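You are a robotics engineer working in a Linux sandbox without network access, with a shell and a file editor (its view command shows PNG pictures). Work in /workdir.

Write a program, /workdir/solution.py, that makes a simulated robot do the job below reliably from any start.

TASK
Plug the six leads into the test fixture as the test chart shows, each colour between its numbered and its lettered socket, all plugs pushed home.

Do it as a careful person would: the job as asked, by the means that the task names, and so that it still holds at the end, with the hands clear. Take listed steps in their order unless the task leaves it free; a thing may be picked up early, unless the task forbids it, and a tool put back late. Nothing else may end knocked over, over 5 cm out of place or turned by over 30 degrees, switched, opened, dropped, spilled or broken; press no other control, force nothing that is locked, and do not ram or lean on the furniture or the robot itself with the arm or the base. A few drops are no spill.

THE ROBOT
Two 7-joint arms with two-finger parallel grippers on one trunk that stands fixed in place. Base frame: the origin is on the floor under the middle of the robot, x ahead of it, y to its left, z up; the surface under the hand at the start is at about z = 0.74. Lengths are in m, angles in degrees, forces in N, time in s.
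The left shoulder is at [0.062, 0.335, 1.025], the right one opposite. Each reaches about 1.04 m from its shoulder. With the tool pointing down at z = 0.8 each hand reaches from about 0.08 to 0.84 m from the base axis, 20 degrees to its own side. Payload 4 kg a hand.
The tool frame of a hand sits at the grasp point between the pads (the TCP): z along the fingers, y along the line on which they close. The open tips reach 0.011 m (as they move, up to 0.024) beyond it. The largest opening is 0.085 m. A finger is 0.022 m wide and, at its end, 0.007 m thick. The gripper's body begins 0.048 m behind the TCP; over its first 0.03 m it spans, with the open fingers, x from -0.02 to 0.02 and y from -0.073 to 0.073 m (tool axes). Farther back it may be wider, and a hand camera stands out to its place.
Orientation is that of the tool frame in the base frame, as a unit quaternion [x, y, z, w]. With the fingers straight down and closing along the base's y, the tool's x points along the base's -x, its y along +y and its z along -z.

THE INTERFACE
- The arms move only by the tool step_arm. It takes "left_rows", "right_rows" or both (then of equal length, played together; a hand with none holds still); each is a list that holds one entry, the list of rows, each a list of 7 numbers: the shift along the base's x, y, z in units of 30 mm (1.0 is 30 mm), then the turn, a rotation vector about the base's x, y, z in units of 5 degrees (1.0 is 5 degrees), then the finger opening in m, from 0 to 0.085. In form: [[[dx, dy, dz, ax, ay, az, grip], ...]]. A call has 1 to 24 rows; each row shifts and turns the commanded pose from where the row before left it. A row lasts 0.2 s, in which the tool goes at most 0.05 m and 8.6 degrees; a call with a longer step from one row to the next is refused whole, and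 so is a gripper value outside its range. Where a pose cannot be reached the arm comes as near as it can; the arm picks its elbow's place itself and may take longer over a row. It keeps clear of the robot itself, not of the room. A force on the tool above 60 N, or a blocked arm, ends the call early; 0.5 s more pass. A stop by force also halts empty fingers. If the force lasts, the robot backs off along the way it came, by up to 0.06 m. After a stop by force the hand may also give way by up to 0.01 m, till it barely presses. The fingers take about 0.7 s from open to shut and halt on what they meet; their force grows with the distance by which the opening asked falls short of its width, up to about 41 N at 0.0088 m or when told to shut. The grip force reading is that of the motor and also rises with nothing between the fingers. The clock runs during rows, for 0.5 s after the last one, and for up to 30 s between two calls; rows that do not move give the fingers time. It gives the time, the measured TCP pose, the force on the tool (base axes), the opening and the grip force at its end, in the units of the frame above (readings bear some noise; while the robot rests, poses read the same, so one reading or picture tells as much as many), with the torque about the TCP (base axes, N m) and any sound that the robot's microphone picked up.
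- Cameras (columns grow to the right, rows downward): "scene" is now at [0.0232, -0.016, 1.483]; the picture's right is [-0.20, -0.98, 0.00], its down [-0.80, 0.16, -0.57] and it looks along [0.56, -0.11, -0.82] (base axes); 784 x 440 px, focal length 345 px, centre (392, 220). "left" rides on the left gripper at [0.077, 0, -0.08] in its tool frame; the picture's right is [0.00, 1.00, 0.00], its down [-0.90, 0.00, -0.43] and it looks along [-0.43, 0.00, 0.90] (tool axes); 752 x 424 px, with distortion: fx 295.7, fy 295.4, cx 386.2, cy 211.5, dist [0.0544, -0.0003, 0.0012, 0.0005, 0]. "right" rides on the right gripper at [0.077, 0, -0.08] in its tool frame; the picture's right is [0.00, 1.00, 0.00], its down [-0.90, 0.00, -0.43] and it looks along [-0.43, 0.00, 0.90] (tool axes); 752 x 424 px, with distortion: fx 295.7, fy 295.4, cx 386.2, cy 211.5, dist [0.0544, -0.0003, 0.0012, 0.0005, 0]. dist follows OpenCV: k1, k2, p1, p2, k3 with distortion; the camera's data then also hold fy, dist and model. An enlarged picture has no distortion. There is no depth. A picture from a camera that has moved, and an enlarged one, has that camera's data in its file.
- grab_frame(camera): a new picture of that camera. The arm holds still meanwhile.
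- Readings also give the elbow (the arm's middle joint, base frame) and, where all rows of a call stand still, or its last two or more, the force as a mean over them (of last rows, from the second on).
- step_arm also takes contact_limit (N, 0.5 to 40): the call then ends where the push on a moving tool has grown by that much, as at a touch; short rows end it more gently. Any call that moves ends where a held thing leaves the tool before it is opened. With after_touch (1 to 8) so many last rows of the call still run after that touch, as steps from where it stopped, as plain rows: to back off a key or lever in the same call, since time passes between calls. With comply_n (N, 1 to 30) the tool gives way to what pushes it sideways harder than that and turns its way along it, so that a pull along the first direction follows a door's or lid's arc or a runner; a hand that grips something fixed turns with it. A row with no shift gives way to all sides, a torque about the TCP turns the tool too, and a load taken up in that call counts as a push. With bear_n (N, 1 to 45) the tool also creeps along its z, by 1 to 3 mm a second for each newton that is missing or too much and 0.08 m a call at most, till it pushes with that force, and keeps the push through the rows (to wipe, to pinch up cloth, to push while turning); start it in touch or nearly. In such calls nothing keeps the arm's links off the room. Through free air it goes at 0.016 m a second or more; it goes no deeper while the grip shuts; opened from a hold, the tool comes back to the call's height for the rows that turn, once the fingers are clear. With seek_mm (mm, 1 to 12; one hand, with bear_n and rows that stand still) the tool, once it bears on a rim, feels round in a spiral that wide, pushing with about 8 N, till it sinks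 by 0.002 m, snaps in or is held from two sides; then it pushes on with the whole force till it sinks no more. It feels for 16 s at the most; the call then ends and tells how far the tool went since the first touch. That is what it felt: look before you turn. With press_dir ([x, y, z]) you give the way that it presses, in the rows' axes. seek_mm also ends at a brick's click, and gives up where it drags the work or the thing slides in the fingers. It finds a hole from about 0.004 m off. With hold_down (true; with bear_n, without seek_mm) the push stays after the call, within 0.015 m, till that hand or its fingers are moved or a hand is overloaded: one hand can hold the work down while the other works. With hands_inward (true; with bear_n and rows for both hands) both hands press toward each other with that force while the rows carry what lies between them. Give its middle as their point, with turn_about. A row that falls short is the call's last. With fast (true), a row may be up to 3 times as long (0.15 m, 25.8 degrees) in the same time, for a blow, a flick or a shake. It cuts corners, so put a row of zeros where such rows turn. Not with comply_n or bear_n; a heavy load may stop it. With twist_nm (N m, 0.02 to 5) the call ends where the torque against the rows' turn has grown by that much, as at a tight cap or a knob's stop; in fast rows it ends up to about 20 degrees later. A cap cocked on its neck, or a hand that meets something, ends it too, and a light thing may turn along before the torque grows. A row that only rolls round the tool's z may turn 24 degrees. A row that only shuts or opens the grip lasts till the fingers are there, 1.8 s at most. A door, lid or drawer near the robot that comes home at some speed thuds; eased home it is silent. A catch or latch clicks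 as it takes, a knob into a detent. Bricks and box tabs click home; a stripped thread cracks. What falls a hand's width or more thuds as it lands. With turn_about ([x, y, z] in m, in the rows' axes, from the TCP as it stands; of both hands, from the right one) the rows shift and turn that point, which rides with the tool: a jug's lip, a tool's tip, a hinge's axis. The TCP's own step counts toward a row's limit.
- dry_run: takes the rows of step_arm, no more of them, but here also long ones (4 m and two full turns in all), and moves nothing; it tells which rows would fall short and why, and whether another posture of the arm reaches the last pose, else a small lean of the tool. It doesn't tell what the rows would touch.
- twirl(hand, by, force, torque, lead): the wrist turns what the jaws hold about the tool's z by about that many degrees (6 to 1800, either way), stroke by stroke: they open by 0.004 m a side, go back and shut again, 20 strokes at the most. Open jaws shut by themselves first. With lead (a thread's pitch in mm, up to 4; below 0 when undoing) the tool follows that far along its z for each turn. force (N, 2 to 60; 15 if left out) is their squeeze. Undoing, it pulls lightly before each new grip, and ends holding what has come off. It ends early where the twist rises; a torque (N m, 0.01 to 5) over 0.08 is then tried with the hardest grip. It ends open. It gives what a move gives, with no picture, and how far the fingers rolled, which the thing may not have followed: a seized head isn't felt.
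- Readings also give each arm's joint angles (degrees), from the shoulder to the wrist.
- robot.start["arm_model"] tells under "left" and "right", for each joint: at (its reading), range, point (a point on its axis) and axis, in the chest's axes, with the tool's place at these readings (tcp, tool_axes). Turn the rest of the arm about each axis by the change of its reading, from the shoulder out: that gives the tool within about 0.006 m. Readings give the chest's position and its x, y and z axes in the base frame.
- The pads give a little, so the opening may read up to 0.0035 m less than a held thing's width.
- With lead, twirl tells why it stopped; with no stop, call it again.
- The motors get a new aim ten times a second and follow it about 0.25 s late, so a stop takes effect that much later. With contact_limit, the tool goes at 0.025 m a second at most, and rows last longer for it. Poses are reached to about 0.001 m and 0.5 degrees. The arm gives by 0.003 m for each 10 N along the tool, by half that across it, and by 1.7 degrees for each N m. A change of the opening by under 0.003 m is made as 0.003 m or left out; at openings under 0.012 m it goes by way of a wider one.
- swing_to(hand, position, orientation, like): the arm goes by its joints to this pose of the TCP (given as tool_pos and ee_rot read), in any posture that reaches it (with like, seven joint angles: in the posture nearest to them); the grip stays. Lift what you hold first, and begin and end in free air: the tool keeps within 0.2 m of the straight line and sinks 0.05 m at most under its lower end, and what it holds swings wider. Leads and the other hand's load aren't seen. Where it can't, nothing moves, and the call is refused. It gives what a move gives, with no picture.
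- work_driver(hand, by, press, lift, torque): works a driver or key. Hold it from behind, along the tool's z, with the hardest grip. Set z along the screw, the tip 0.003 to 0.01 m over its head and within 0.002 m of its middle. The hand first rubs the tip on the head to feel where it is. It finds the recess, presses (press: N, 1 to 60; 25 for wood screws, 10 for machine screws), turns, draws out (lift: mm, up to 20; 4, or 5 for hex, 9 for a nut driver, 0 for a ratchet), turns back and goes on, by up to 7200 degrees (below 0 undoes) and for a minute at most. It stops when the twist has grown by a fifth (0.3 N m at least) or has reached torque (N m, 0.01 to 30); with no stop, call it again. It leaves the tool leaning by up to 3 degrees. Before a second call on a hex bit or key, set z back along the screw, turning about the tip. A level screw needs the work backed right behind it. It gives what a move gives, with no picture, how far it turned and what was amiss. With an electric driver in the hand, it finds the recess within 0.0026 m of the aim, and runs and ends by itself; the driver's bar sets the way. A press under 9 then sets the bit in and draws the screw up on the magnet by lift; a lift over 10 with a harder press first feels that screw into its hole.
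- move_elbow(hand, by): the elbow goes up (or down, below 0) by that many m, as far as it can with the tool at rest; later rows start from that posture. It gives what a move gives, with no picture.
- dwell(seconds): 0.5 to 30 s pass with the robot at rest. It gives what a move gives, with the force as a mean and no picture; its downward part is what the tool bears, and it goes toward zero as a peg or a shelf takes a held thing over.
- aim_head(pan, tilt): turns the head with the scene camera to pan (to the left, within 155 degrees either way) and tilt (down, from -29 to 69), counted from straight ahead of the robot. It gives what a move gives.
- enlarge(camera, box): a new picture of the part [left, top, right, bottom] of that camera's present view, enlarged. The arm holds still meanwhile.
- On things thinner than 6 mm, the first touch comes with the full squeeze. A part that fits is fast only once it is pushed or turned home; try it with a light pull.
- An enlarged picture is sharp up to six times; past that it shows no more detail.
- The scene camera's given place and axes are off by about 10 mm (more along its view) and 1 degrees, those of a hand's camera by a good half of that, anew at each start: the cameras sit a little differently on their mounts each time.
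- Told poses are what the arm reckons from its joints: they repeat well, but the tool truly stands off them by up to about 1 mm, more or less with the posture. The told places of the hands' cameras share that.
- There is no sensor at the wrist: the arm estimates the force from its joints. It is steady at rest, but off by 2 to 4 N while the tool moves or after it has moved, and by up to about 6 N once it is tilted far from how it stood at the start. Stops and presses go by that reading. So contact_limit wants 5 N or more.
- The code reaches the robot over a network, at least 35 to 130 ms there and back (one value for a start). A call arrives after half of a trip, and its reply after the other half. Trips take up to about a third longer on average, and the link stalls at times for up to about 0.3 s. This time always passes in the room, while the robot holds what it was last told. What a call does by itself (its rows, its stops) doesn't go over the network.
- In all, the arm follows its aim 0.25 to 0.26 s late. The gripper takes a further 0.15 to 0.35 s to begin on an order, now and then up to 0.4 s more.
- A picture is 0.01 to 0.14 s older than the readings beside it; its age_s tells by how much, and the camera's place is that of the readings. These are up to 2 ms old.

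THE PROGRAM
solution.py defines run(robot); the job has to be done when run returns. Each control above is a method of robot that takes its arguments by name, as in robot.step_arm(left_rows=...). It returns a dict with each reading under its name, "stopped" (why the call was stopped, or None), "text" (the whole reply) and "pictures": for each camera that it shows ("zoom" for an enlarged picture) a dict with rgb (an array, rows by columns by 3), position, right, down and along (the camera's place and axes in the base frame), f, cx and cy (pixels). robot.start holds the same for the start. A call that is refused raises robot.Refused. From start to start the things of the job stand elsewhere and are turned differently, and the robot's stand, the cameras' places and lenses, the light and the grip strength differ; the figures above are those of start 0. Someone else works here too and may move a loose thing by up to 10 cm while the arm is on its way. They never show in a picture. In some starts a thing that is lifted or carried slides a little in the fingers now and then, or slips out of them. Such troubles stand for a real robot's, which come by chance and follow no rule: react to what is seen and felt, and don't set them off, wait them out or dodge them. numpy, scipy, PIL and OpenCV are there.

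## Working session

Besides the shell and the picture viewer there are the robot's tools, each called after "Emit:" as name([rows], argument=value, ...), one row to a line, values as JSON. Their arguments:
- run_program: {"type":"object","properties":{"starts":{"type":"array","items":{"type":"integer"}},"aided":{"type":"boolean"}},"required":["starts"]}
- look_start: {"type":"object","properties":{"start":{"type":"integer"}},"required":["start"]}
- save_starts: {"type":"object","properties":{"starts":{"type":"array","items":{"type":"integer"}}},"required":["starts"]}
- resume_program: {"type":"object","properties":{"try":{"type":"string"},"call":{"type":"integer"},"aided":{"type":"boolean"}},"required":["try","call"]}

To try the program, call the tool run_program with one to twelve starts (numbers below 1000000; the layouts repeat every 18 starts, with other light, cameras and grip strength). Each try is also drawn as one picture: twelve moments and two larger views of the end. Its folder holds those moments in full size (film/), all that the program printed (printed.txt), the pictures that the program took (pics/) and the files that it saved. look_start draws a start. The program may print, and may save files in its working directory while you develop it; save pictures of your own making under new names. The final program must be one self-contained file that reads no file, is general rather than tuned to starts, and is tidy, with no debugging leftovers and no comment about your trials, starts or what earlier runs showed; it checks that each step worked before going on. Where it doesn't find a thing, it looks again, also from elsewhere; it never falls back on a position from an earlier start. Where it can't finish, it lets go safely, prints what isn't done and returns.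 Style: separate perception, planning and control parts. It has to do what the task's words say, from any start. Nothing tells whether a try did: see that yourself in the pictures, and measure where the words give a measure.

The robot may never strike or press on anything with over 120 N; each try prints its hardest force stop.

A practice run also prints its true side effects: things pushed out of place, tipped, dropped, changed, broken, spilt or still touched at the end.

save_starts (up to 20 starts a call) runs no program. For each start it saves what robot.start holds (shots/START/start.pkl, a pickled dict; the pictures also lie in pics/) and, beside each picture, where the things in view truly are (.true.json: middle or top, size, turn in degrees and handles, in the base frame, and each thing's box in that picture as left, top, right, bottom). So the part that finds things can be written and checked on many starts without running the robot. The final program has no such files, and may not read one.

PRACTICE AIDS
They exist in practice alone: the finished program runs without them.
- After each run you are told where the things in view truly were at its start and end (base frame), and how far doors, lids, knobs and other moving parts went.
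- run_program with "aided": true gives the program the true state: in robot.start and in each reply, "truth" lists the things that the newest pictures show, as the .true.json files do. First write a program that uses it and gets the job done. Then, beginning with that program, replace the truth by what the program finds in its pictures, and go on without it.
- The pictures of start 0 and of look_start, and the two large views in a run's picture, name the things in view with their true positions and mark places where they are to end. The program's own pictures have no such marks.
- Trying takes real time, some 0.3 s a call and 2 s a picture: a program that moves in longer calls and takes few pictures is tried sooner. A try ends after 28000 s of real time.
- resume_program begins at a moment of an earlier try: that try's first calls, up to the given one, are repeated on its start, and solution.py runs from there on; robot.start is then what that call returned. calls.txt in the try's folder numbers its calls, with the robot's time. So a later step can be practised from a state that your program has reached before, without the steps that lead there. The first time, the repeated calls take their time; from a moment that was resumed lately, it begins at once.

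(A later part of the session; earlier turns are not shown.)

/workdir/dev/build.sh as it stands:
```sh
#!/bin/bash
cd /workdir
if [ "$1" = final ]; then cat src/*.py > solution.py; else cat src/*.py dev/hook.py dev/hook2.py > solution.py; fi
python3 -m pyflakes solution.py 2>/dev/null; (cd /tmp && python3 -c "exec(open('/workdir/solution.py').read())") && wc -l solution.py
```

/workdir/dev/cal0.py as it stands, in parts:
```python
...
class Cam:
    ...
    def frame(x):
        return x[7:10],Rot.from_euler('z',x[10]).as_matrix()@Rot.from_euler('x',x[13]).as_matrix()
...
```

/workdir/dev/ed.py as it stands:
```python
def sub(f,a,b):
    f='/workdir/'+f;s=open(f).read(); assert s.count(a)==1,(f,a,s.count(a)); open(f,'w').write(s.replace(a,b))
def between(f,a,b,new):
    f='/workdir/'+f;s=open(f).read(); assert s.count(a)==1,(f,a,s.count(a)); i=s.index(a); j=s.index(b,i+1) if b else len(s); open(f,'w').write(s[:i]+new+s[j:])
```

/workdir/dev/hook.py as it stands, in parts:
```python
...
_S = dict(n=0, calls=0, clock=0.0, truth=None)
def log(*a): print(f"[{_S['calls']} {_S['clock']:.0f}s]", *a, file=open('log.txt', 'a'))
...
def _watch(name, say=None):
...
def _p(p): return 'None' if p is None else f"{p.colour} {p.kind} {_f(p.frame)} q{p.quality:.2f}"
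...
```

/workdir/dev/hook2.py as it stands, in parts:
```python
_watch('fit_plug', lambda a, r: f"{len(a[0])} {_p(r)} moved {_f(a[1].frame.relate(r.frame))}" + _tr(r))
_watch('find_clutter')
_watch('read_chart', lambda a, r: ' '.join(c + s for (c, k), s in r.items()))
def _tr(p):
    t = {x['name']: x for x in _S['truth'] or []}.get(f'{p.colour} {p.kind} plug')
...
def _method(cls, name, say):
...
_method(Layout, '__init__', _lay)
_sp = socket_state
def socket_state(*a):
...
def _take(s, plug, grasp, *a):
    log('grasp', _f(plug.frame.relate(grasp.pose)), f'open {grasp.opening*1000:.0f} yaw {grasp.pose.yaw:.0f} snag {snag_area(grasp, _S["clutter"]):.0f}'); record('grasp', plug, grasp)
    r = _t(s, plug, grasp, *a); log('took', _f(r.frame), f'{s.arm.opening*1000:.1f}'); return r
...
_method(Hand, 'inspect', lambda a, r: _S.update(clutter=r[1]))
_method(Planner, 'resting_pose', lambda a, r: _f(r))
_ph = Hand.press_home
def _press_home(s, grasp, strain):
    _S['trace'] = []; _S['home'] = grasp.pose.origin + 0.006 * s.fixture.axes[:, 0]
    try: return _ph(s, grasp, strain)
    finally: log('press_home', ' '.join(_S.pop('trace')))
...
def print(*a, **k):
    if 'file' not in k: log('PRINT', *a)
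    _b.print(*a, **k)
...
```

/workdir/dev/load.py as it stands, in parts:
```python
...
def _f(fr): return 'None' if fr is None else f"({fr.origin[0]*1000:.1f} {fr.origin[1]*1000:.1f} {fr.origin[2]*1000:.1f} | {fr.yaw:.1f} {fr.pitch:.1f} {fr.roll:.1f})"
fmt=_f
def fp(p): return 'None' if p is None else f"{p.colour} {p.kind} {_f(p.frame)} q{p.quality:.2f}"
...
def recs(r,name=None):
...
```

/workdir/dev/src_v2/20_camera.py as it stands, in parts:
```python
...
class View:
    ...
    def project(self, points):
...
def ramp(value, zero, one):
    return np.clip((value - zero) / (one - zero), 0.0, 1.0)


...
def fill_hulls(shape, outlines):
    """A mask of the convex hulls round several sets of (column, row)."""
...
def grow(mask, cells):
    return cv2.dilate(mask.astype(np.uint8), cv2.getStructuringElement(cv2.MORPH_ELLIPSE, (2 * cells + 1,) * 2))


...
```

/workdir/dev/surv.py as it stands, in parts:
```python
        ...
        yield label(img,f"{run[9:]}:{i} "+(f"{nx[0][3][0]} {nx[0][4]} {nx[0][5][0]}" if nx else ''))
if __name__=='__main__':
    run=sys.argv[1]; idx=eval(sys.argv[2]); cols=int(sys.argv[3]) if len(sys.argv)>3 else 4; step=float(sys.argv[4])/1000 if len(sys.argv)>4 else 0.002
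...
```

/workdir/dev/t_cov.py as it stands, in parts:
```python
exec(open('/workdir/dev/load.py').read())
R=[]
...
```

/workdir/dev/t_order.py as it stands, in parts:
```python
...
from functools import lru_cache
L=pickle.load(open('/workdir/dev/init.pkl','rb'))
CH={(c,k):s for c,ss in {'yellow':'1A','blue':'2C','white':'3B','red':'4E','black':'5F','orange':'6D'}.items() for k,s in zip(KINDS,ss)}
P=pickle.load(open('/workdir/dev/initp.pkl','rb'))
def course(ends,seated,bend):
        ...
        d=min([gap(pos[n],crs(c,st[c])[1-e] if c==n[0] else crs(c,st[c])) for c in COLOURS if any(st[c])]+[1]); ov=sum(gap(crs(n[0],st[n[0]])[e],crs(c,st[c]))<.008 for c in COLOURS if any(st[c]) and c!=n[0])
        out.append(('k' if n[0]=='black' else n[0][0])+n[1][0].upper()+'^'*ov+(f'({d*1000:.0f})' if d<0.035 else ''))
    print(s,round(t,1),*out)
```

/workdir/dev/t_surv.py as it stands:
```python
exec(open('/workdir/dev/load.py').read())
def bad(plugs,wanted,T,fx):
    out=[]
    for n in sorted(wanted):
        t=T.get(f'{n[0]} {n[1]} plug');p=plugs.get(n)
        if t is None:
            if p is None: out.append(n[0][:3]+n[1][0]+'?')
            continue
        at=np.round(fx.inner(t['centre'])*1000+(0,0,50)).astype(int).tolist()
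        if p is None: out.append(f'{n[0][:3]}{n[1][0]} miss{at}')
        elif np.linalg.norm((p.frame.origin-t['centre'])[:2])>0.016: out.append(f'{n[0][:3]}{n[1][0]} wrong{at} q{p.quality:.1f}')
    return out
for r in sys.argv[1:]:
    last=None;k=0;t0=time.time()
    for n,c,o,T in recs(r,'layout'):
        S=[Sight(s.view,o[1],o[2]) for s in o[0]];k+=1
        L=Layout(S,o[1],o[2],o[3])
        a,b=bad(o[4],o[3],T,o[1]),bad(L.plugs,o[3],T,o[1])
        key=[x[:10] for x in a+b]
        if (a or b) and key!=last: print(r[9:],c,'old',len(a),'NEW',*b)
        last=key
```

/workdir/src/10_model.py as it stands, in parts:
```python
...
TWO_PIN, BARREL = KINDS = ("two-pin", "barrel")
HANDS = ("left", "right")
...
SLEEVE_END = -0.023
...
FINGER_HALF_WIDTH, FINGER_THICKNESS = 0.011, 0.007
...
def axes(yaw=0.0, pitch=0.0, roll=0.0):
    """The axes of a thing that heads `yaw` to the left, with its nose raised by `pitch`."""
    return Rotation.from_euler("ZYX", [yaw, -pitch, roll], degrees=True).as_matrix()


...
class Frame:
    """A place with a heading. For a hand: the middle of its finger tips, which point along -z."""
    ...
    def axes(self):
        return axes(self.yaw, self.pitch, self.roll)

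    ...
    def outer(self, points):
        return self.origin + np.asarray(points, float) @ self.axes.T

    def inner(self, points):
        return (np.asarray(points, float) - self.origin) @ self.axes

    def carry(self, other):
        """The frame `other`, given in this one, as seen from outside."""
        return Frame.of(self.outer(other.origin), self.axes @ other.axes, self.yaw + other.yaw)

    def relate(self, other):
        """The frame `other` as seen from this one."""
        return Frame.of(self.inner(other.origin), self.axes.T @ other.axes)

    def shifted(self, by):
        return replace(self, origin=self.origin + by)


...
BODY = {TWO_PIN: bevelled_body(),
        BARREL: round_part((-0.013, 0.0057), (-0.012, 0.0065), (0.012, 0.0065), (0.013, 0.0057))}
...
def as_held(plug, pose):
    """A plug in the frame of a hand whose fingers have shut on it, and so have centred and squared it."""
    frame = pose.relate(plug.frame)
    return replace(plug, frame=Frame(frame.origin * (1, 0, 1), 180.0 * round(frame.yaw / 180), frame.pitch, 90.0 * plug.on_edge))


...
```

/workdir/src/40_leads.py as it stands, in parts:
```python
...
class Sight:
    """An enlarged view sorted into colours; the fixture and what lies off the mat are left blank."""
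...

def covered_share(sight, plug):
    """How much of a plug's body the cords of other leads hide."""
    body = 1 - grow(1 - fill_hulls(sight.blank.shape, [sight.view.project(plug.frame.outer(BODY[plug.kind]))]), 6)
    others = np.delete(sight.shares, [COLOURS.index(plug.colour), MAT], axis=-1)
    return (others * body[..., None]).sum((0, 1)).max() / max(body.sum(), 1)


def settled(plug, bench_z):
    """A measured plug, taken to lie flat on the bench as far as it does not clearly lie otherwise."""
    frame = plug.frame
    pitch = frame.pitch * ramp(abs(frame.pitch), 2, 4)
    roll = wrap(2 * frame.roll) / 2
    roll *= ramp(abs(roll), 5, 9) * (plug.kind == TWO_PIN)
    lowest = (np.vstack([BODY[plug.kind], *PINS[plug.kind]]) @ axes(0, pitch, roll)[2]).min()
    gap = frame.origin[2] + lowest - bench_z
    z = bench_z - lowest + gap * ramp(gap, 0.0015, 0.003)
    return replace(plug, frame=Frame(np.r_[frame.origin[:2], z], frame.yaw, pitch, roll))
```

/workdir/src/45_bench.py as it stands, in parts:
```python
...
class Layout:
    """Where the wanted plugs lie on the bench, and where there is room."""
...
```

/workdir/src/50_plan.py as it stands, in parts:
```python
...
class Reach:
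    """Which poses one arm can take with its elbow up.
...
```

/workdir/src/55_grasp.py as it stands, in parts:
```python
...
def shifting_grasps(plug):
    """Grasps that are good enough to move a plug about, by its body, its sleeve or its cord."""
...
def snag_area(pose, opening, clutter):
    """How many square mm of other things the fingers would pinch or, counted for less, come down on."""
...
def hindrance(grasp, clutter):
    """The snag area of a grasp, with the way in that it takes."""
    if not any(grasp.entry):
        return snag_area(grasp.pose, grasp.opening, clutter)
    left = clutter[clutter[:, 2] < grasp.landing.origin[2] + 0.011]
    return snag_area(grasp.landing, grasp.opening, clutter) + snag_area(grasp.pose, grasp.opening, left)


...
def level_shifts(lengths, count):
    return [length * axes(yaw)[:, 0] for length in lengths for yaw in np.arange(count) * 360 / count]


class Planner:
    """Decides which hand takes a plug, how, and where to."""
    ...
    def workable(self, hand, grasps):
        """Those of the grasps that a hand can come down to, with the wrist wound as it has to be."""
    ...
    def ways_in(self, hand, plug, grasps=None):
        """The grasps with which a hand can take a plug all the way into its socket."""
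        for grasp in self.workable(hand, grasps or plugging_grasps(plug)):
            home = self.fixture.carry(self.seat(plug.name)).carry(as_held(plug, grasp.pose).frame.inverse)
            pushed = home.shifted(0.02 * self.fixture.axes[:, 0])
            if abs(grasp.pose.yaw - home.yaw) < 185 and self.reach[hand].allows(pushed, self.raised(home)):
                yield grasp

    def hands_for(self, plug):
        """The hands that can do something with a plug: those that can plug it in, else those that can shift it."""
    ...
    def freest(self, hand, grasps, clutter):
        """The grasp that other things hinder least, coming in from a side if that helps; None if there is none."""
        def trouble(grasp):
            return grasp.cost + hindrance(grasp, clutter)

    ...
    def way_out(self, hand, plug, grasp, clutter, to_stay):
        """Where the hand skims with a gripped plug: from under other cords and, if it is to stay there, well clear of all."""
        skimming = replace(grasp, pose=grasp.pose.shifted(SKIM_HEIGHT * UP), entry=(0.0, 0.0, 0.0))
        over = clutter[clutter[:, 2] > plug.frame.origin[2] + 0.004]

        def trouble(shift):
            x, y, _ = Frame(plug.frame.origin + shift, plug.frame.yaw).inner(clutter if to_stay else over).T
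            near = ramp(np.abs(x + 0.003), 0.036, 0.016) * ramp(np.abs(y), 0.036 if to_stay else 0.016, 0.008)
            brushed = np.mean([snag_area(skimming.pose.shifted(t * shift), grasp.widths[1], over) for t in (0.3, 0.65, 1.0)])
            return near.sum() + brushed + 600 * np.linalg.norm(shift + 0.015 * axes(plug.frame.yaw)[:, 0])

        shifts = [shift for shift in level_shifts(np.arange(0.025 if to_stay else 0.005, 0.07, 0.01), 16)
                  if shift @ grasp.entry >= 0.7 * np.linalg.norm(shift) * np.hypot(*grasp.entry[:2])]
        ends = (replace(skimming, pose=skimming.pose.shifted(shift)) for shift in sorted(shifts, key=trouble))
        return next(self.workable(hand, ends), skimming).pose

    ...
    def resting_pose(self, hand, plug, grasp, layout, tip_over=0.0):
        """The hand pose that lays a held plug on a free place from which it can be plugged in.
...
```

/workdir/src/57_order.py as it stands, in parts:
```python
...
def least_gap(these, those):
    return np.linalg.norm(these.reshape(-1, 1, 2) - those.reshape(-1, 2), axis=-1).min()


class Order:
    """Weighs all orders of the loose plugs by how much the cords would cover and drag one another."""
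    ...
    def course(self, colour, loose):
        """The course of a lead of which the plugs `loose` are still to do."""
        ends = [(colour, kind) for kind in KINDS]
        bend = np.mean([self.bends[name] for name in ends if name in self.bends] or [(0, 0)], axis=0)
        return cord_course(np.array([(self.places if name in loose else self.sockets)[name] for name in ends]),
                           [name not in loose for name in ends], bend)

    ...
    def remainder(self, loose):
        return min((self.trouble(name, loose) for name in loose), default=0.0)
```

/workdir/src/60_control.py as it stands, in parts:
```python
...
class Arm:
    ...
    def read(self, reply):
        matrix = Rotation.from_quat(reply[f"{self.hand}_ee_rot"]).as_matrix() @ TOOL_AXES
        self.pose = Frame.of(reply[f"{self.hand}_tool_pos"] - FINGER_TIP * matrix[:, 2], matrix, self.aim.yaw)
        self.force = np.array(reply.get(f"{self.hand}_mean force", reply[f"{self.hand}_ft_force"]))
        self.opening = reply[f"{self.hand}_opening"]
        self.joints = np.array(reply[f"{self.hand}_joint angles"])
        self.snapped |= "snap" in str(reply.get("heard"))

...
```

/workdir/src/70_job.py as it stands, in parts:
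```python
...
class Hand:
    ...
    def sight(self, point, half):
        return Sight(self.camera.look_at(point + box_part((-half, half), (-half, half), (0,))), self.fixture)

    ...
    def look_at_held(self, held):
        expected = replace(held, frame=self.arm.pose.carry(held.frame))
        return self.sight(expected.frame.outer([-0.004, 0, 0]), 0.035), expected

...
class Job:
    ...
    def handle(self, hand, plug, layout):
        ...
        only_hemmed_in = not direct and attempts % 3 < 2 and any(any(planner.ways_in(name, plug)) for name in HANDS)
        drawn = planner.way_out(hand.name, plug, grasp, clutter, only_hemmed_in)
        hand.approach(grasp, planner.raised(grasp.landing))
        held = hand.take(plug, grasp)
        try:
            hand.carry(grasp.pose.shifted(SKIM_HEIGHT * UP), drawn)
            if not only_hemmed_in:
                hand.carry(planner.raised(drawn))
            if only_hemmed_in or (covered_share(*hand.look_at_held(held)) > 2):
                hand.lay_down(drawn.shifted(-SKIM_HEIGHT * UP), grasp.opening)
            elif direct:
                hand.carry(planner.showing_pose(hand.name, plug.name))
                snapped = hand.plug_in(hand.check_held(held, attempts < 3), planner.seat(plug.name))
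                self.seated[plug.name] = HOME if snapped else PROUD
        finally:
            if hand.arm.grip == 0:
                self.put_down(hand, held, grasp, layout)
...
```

View /workdir/dev/a.png

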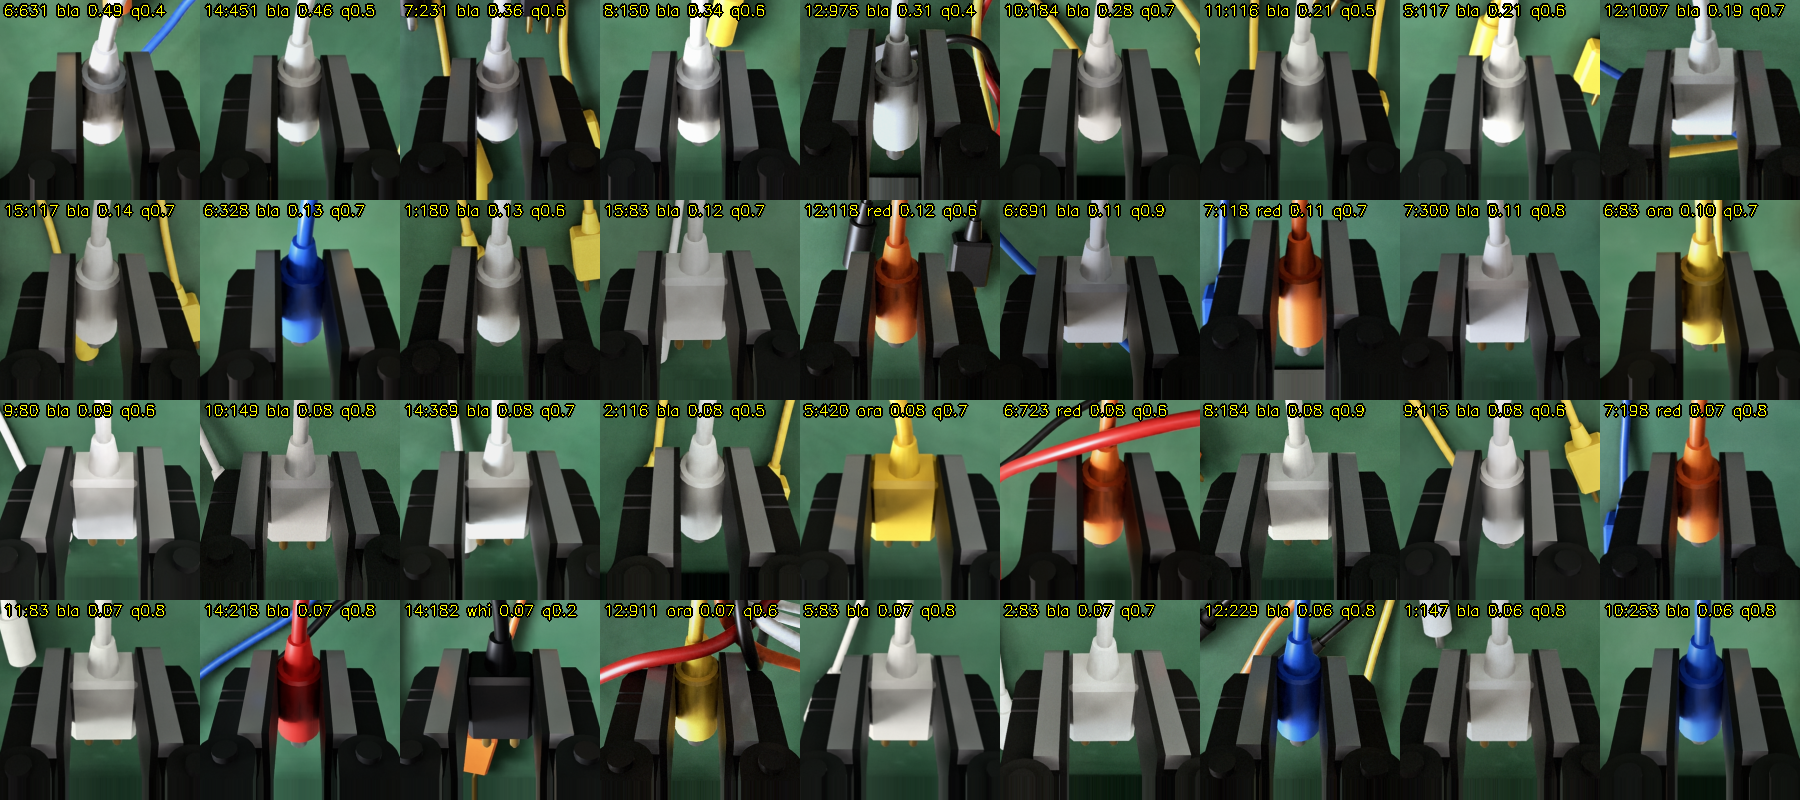

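```bash
cd /workdir && cat > /tmp/e.py <<'E'
exec(open('/workdir/dev/ed.py').read())
f='src/40_leads.py'
between(f,'def covered_share(','def settled(','''def cord_on(sight, plug):
    """Whether another lead's cord lies on the body of a held plug. The fingers' shadow turns white to black."""
    body = 1 - grow(1 - fill_hulls(sight.blank.shape, [sight.view.project(plug.frame.outer(BODY[plug.kind]))]), 6)
    own = (plug.colour, "black") if plug.colour == "white" else (plug.colour,)
    return any((sight.shares[..., index] * body).sum() > 0.17 * body.sum()
               for index, colour in enumerate(COLOURS) if colour not in own)


''')
sub('src/70_job.py','(covered_share(*hand.look_at_held(held)) > 2)','(attempts < 5 and cord_on(*hand.look_at_held(held)))')
f='dev/hook2.py'
sub(f,"_watch('find_clutter')","""_watch('find_clutter')
_watch('measure_plug', lambda a, r: _p(r))
_watch('cord_on', lambda a, r: 'TRAPPED' if r else '-')""")
sub(f,'''snag {snag_area(grasp, _S["clutter"]):.0f}')''','''snag {hindrance(grasp, _S["clutter"]):.0f} entry {np.round(np.array(grasp.entry)*1000)}')''')
sub(f,"_method(Planner, 'resting_pose'","_method(Planner, 'way_out', lambda a, r: f'{np.round((r.origin-a[3].pose.origin)*1000)} stay={a[5]}')\n_method(Planner, 'resting_pose'")
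sub(f,"_S['home'] = grasp.pose.origin + 0.006 * s.fixture.axes[:, 0]","_S['home'] = grasp.pose.origin + 0.006 * s.fixture.axes[:, 0]; log('press grasp', _f(s.fixture.relate(grasp.pose)))")
sub(f,"_sp = socket_state","""def _ord(a, r):
    o = a[0]; loose = o.loose; out = []
    while loose:
        n = min(loose, key=lambda n: o.trouble(n, loose)); out.append(('k' if n[0] == 'black' else n[0][0]) + n[1][0].upper()); loose = loose - {n}
    return 'ORDER ' + ' '.join(out) + f' {o.remainder(o.loose):.1f}'
_method(Order, '__init__', _ord)
_sp = socket_state""")
E
python3 /tmp/e.py; dev/build.sh; cat > dev/t_plan.py <<'E'
exec(open('/workdir/dev/load.py').read())
L=pickle.load(open('/workdir/dev/init.pkl','rb'));P=pickle.load(open('/workdir/dev/initp.pkl','rb'))
CH={(c,k):s for c,ss in {'yellow':'1A','blue':'2C','white':'3B','red':'4E','black':'5F','orange':'6D'}.items() for k,s in zip(KINDS,ss)}
def nm(n): return ('k' if n[0]=='black' else n[0][0])+n[1][0].upper()
def planner(s,fx,seated=None):
    st=pickle.load(open(f'/workdir/shots/{s%18}/start.pkl','rb'))
    return Planner({h:Reach(st,h) for h in HANDS},fx,CH,seated or {})
if __name__=='__main__':
  for s,(views,fx,e) in sorted(L.items()):
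    pl=planner(s,fx);t0=time.time();o=Order(pl,P[s]);loose=o.loose;out=[]
    while loose:
        n=min(loose,key=lambda n:o.trouble(n,loose))
        leads={c:tuple((c,k) for k in KINDS if (c,k) in loose) for c in COLOURS};e_=KINDS.index(n[1])
        d=min([least_gap(o.places[n],o.course(c,l)[1-e_] if c==n[0] else o.course(c,l)) for c,l in leads.items() if len(l)<2]+[1])
        ov=sum(least_gap(o.course(n[0],leads[n[0]])[e_],o.course(c,l))<.008 for c,l in leads.items() if len(l)<2 and c!=n[0])
        ok=any(any(pl.ways_in(h,P[s][n])) for h in HANDS)
        out.append(nm(n)+'^'*ov+(f'({d*1000:.0f})' if d<0.03 else '')+'!'*(not ok));loose=loose-{n}
    print(s,f'{o.remainder(o.loose):.1f}',*out,f'{time.time()-t0:.1f}s')
E
python3 dev/t_plan.py;  cat /tmp/a.txt /tmp/b.txt | cut -c1-170
```

```text
1833 solution.py
0 17.0 oT wT yT yB bB wB^(25) rT bT kB oB^^^(21) kT^ rB 0.7s
1 11.5 oT wT yT kT oB^^ kB yB^^ bB wB^(25) bT rT rB! 0.6s
2 13.0 oT wT yT oB^ yB^ wB^ kT(20) rT bB bT^ kB rB 0.4s
3 12.7 oT wT yT kT oB^^ kB yB^^ bB wB^(23) bT rT rB 0.7s
4 13.7 yB kB oB bB oT wT yT^^(8) kT^ wB^(29) bT rT rB 0.5s
5 13.4 oT wT yT yB bB kT bT kB oB^^^(24) wB^^ rT! rB! 0.6s
6 13.9 wT yT oB^ yB^ kT(25) bB oT^ wB^ rT bT kB rB(22) 0.5s
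7 18.2 bB kB oB oT kT^ wT yT^^ yB^ wB^(27) bT^ rT rB 0.6s
8 13.9 kB wT yT yB oB^ oT^ kT^ bB wB^(12) bT rT rB 0.6s
9 13.5 wT yT yB oB^ oT^ wB^(27) kT(21) bB bT kB rT! rB! 0.8s
10 11.1 yB kB wB wT yT^ rT kT oB! oT^^^ bB bT rB! 0.8s
11 13.7 oT wT yT kB oB^ yB^^ bB kT^ wB^ bT rT rB 0.6s
12 16.4 oT wT kB yT kT oB^^(23) yB^ bB wB^(5) bT rT rB 0.6s
13 16.7 wT oB yB^ kB kT oT^ wB rT bB rB yT^^^^(5) bT 0.7s
14 16.1 yT yB oB! kB oT^ wB^ wT^ rT kT(13) bB bT rB 0.8s
15 15.2 yT yB oB^ kB oT^ wB^ kT^(10) bB wT^ bT rT rB 0.7s
16 14.6 kB oB bB oT kT^ yB^^ wB wT yT^^^(22) bT rT rB 0.8s
```

```bash
cd /workdir; cat /tmp/a.txt /tmp/b.txt | cut -c1-170; ps aux | grep -c t_surv; cat > dev/t_free.py <<'E'
exec(open('/workdir/dev/t_plan.py').read().split("if __name__")[0])
for r in sys.argv[1:]:
    s=int(r.split('start')[1]);fx=None
    for n,c,o,T in recs(r,'layout,find_clutter'):
        if n=='layout': fx=o[1];wanted=o[3];lo=o;continue
        (S,p,bz),k,cl=o;p=settled(p,bz);pl=planner(s,fx,{n:HOME for n in CH if n not in wanted})
        t0=time.time();hs=pl.hands_for(p)
        if not hs: print(c,nm(p.name),'no hand');continue
        h=hs[0];g=pl.freest(h,pl.ways_in(h,p),cl);direct=g is not None and hindrance(g,cl)<14
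        first=g and round(hindrance(g,cl))
        if not direct: g=pl.freest(h,pl.workable(h,shifting_grasps(p)),cl)
        w=pl.way_out(h,p,g,cl,not direct)
        if not direct or any(g.entry) or np.linalg.norm(w.origin-g.pose.origin)>0.02:
            print(r[9:],c,nm(p.name),'direct' if direct else 'shift',first,fmt(p.frame.relate(g.pose)),round(hindrance(g,cl)),np.round(np.array(g.entry)*1000),'out',np.round((w.origin-g.pose.origin)*1000),f'{time.time()-t0:.1f}s')
    L=Layout([Sight(s.view,lo[1],lo[2]) for s in lo[0]],*lo[1:4]);t0=time.time()
    print(fp(p),fmt(pl.resting_pose(h,p,g,L)),time.time()-t0)
    q=replace(p,kind=TWO_PIN,frame=replace(p.frame,roll=80));g=pl.freest(h,pl.workable(h,shifting_grasps(q)),cl[:0]);q=as_held(q,g.pose);q=replace(q,frame=g.pose.carry(q.frame))
    print(fmt(g.pose),g.widths,fmt(pl.resting_pose(h,q,g,L,42)),fmt(pl.resting_pose(h,q,g,L,-42)),time.time()-t0)
E
python3 dev/t_free.py 009_start1 009_start10
```

```text
3
1 303 rB shift None (-3.0 0.0 -5.8 | 0.0 -0.0 0.0) 0 [0. 0. 0.] out [-23.  10.   5.] 0.2s
1 398 kT shift 28 (-28.0 -0.0 -2.0 | 0.0 -0.0 0.0) 2 [ 8.  8. 14.] out [55.  0.  5.] 0.8s
1 419 kT direct 9 (-5.0 0.0 0.3 | -0.0 12.0 0.0) 9 [ 0. 12. 14.] out [-6. 14.  5.] 0.2s
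1 448 yB direct 0 (-5.0 -0.0 -3.2 | 0.0 12.0 0.0) 0 [-24.   0.  14.] out [-45.   0.   5.] 0.1s
476 oB no hand
1 491 oB shift None (-48.0 0.0 -2.9 | 0.0 15.0 -0.0) 0 [0. 0. 0.] out [18. 18.  5.] 0.2s
1 506 yB direct 0 (-5.0 0.0 -3.2 | -0.0 12.0 -0.0) 0 [-24.   0.  14.] out [-35.   0.   5.] 0.2s
1 537 kT shift 29 (14.0 0.0 -0.4 | 0.0 30.0 -0.0) 12 [0. 0. 0.] out [ 25. -60.   5.] 0.5s
1 565 kT direct 1 (-9.5 -0.0 -4.9 | 0.0 3.0 -0.0) 1 [0. 0. 0.] out [-25.   0.   5.] 0.1s
1 603 yT shift 37 (14.0 -0.0 -5.8 | 0.0 -0.0 0.0) 0 [0. 0. 0.] out [18. 18.  5.] 0.4s
1 631 yT shift 93 (-48.0 -0.3 -5.9 | 0.0 -0.0 -2.7) 63 [-8.  8. 14.] out [-32.  13.   5.] 1.3s
1 705 yB shift 14 (-48.0 0.0 -0.4 | 0.0 30.0 0.0) 0 [0. 0. 0.] out [-32. -13.   5.] 0.3s
yellow two-pin (535.3 208.2 748.9 | 46.3 -0.0 7.5) q0.92 (531.8 205.7 743.0 | 46.5 12.0 0.0) 0.055821895599365234
(533.9 205.3 743.4 | 46.3 -0.0 -10.0) (0.011, 0.014499999999999999) (532.2 203.6 752.5 | -0.1 -0.0 42.0) (529.0 211.1 752.5 | 46.5 -0.0 -42.0) 0.2921292781829834
10 275 rB shift None (-3.0 -0.0 -5.9 | 0.0 -0.0 0.0) 0 [0. 0. 0.] out [-23.  10.   5.] 0.1s
10 335 rT direct 0 (-5.0 -0.0 -3.2 | 0.0 12.0 0.0) 0 [ 0. 24. 14.] out [-18.  18.   5.] 0.2s
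10 398 yB shift None (-28.0 0.0 -5.9 | -0.0 -0.0 0.0) 0 [0. 0. 0.] out [-25.   0.   5.] 0.2s
10 458 yB shift 106 (-48.0 -0.0 -5.9 | -0.0 -0.0 0.0) 19 [0. 0. 0.] out [-51. -21.   5.] 1.3s
10 547 oT shift None (-48.0 0.0 -3.0 | 0.0 15.0 0.0) 0 [0. 0. 0.] out [-10. -23.   5.] 0.3s
orange two-pin (579.7 -15.8 746.5 | 61.2 -0.0 -0.0) q0.93 (511.0 -91.5 743.6 | -300.0 15.0 -0.0) 0.026825904846191406
(571.2 -31.3 746.6 | -296.1 14.8 -10.3) (0.011, 0.014499999999999999) (461.1 38.3 755.1 | -310.1 11.1 43.0) None 5.5703444480896
```

```bash
cd /workdir && cat > /tmp/e.py <<'E'
exec(open('/workdir/dev/ed.py').read())
f='src/55_grasp.py'
between(f,'''        def trouble(shift):''','''        ends = (replace(skimming''','''        ahead = axes(plug.frame.yaw)[:, 0]
        by_cord = (grasp.pose.origin - plug.frame.origin) @ ahead < SLEEVE_END - FINGER_HALF_WIDTH

        def possible(shift):
            back_the_way_in = shift @ grasp.entry >= 0.7 * np.linalg.norm(shift) * np.hypot(*grasp.entry[:2])
            before, after = self.fixture.inner([plug.frame.origin, plug.frame.origin + shift])[:, 0]
            return back_the_way_in and after <= max(before, -0.05) and not (by_cord and shift @ ahead > 0)

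        def trouble(shift):
            x, y, _ = Frame(plug.frame.origin + shift, plug.frame.yaw).inner(clutter if to_stay else over).T
            near = ramp(np.abs(x + 0.003), 0.036, 0.016) * ramp(np.abs(y), 0.036 if to_stay else 0.016, 0.008)
            brushed = np.mean([snag_area(skimming.pose.shifted(t * shift), grasp.widths[1], over) for t in (0.3, 0.65, 1.0)])
            return near.sum() + brushed + 600 * np.linalg.norm(shift + 0.015 * ahead)

        shifts = filter(possible, level_shifts(np.arange(0.025 if to_stay else 0.005, 0.07, 0.01), 16))
''')
sub(f,'''plug.frame.origin[2] + 0.004]

        ahead''','''plug.frame.origin[2] + 0.004]
        ahead''')
E
python3 /tmp/e.py; dev/build.sh; python3 dev/t_free.py 009_start10 | head -3; sleep 200; cat /tmp/a.txt /tmp/b.txt | cut -c1-170; ps aux | grep -c t_surv; grep -c __init__ runs/009*/log.txt | tr '\n' ' '
```

```text
1839 solution.py
10 275 rB shift None (-3.0 -0.0 -5.9 | 0.0 -0.0 0.0) 0 [0. 0. 0.] out [-23.  10.   5.] 0.2s
10 335 rT direct 0 (-5.0 -0.0 -3.2 | 0.0 12.0 0.0) 0 [ 0. 24. 14.] out [-18.  18.   5.] 0.2s
10 398 yB shift None (-28.0 0.0 -5.9 | -0.0 -0.0 0.0) 0 [0. 0. 0.] out [-25.   0.   5.] 0.2s
1 439 old 1 NEW blat wrong[-81, 81, 16] q0.2
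5 367 old 1 NEW
8 390 old 1 NEW orab wrong[-64, -145, 12] q0.5
8 545 old 1 NEW blab wrong[-96, -6, 27] q0.4
8 620 old 2 NEW blab wrong[-94, -18, 19] q0.5
8 642 old 1 NEW blat miss[-206, 667, 129]
8 683 old 2 NEW blat miss[-227, 660, 131]
8 761 old 3 NEW blat miss[-235, 656, 131]
8 791 old 2 NEW blat miss[-229, 664, 133]
8 800 old 3 NEW blat miss[-233, 655, 132]
8 815 old 2 NEW blat miss[-238, 664, 133]
8 866 old 1 NEW blat miss[-232, 656, 132]
2
runs/009_start1/log.txt:36 runs/009_start10/log.txt:27 runs/009_start11/log.txt:25 runs/009_start12/log.txt:34 runs/009_start14/log.txt:28 runs/009_start15/log.txt:36 runs/009_start2/log.txt:17 runs/009_start5/log.txt:21 runs/009_start6/log.txt:21 runs/009_start7/log.txt:30 runs/009_start8/log.txt:43 runs/009_start9/log.txt:48 
```

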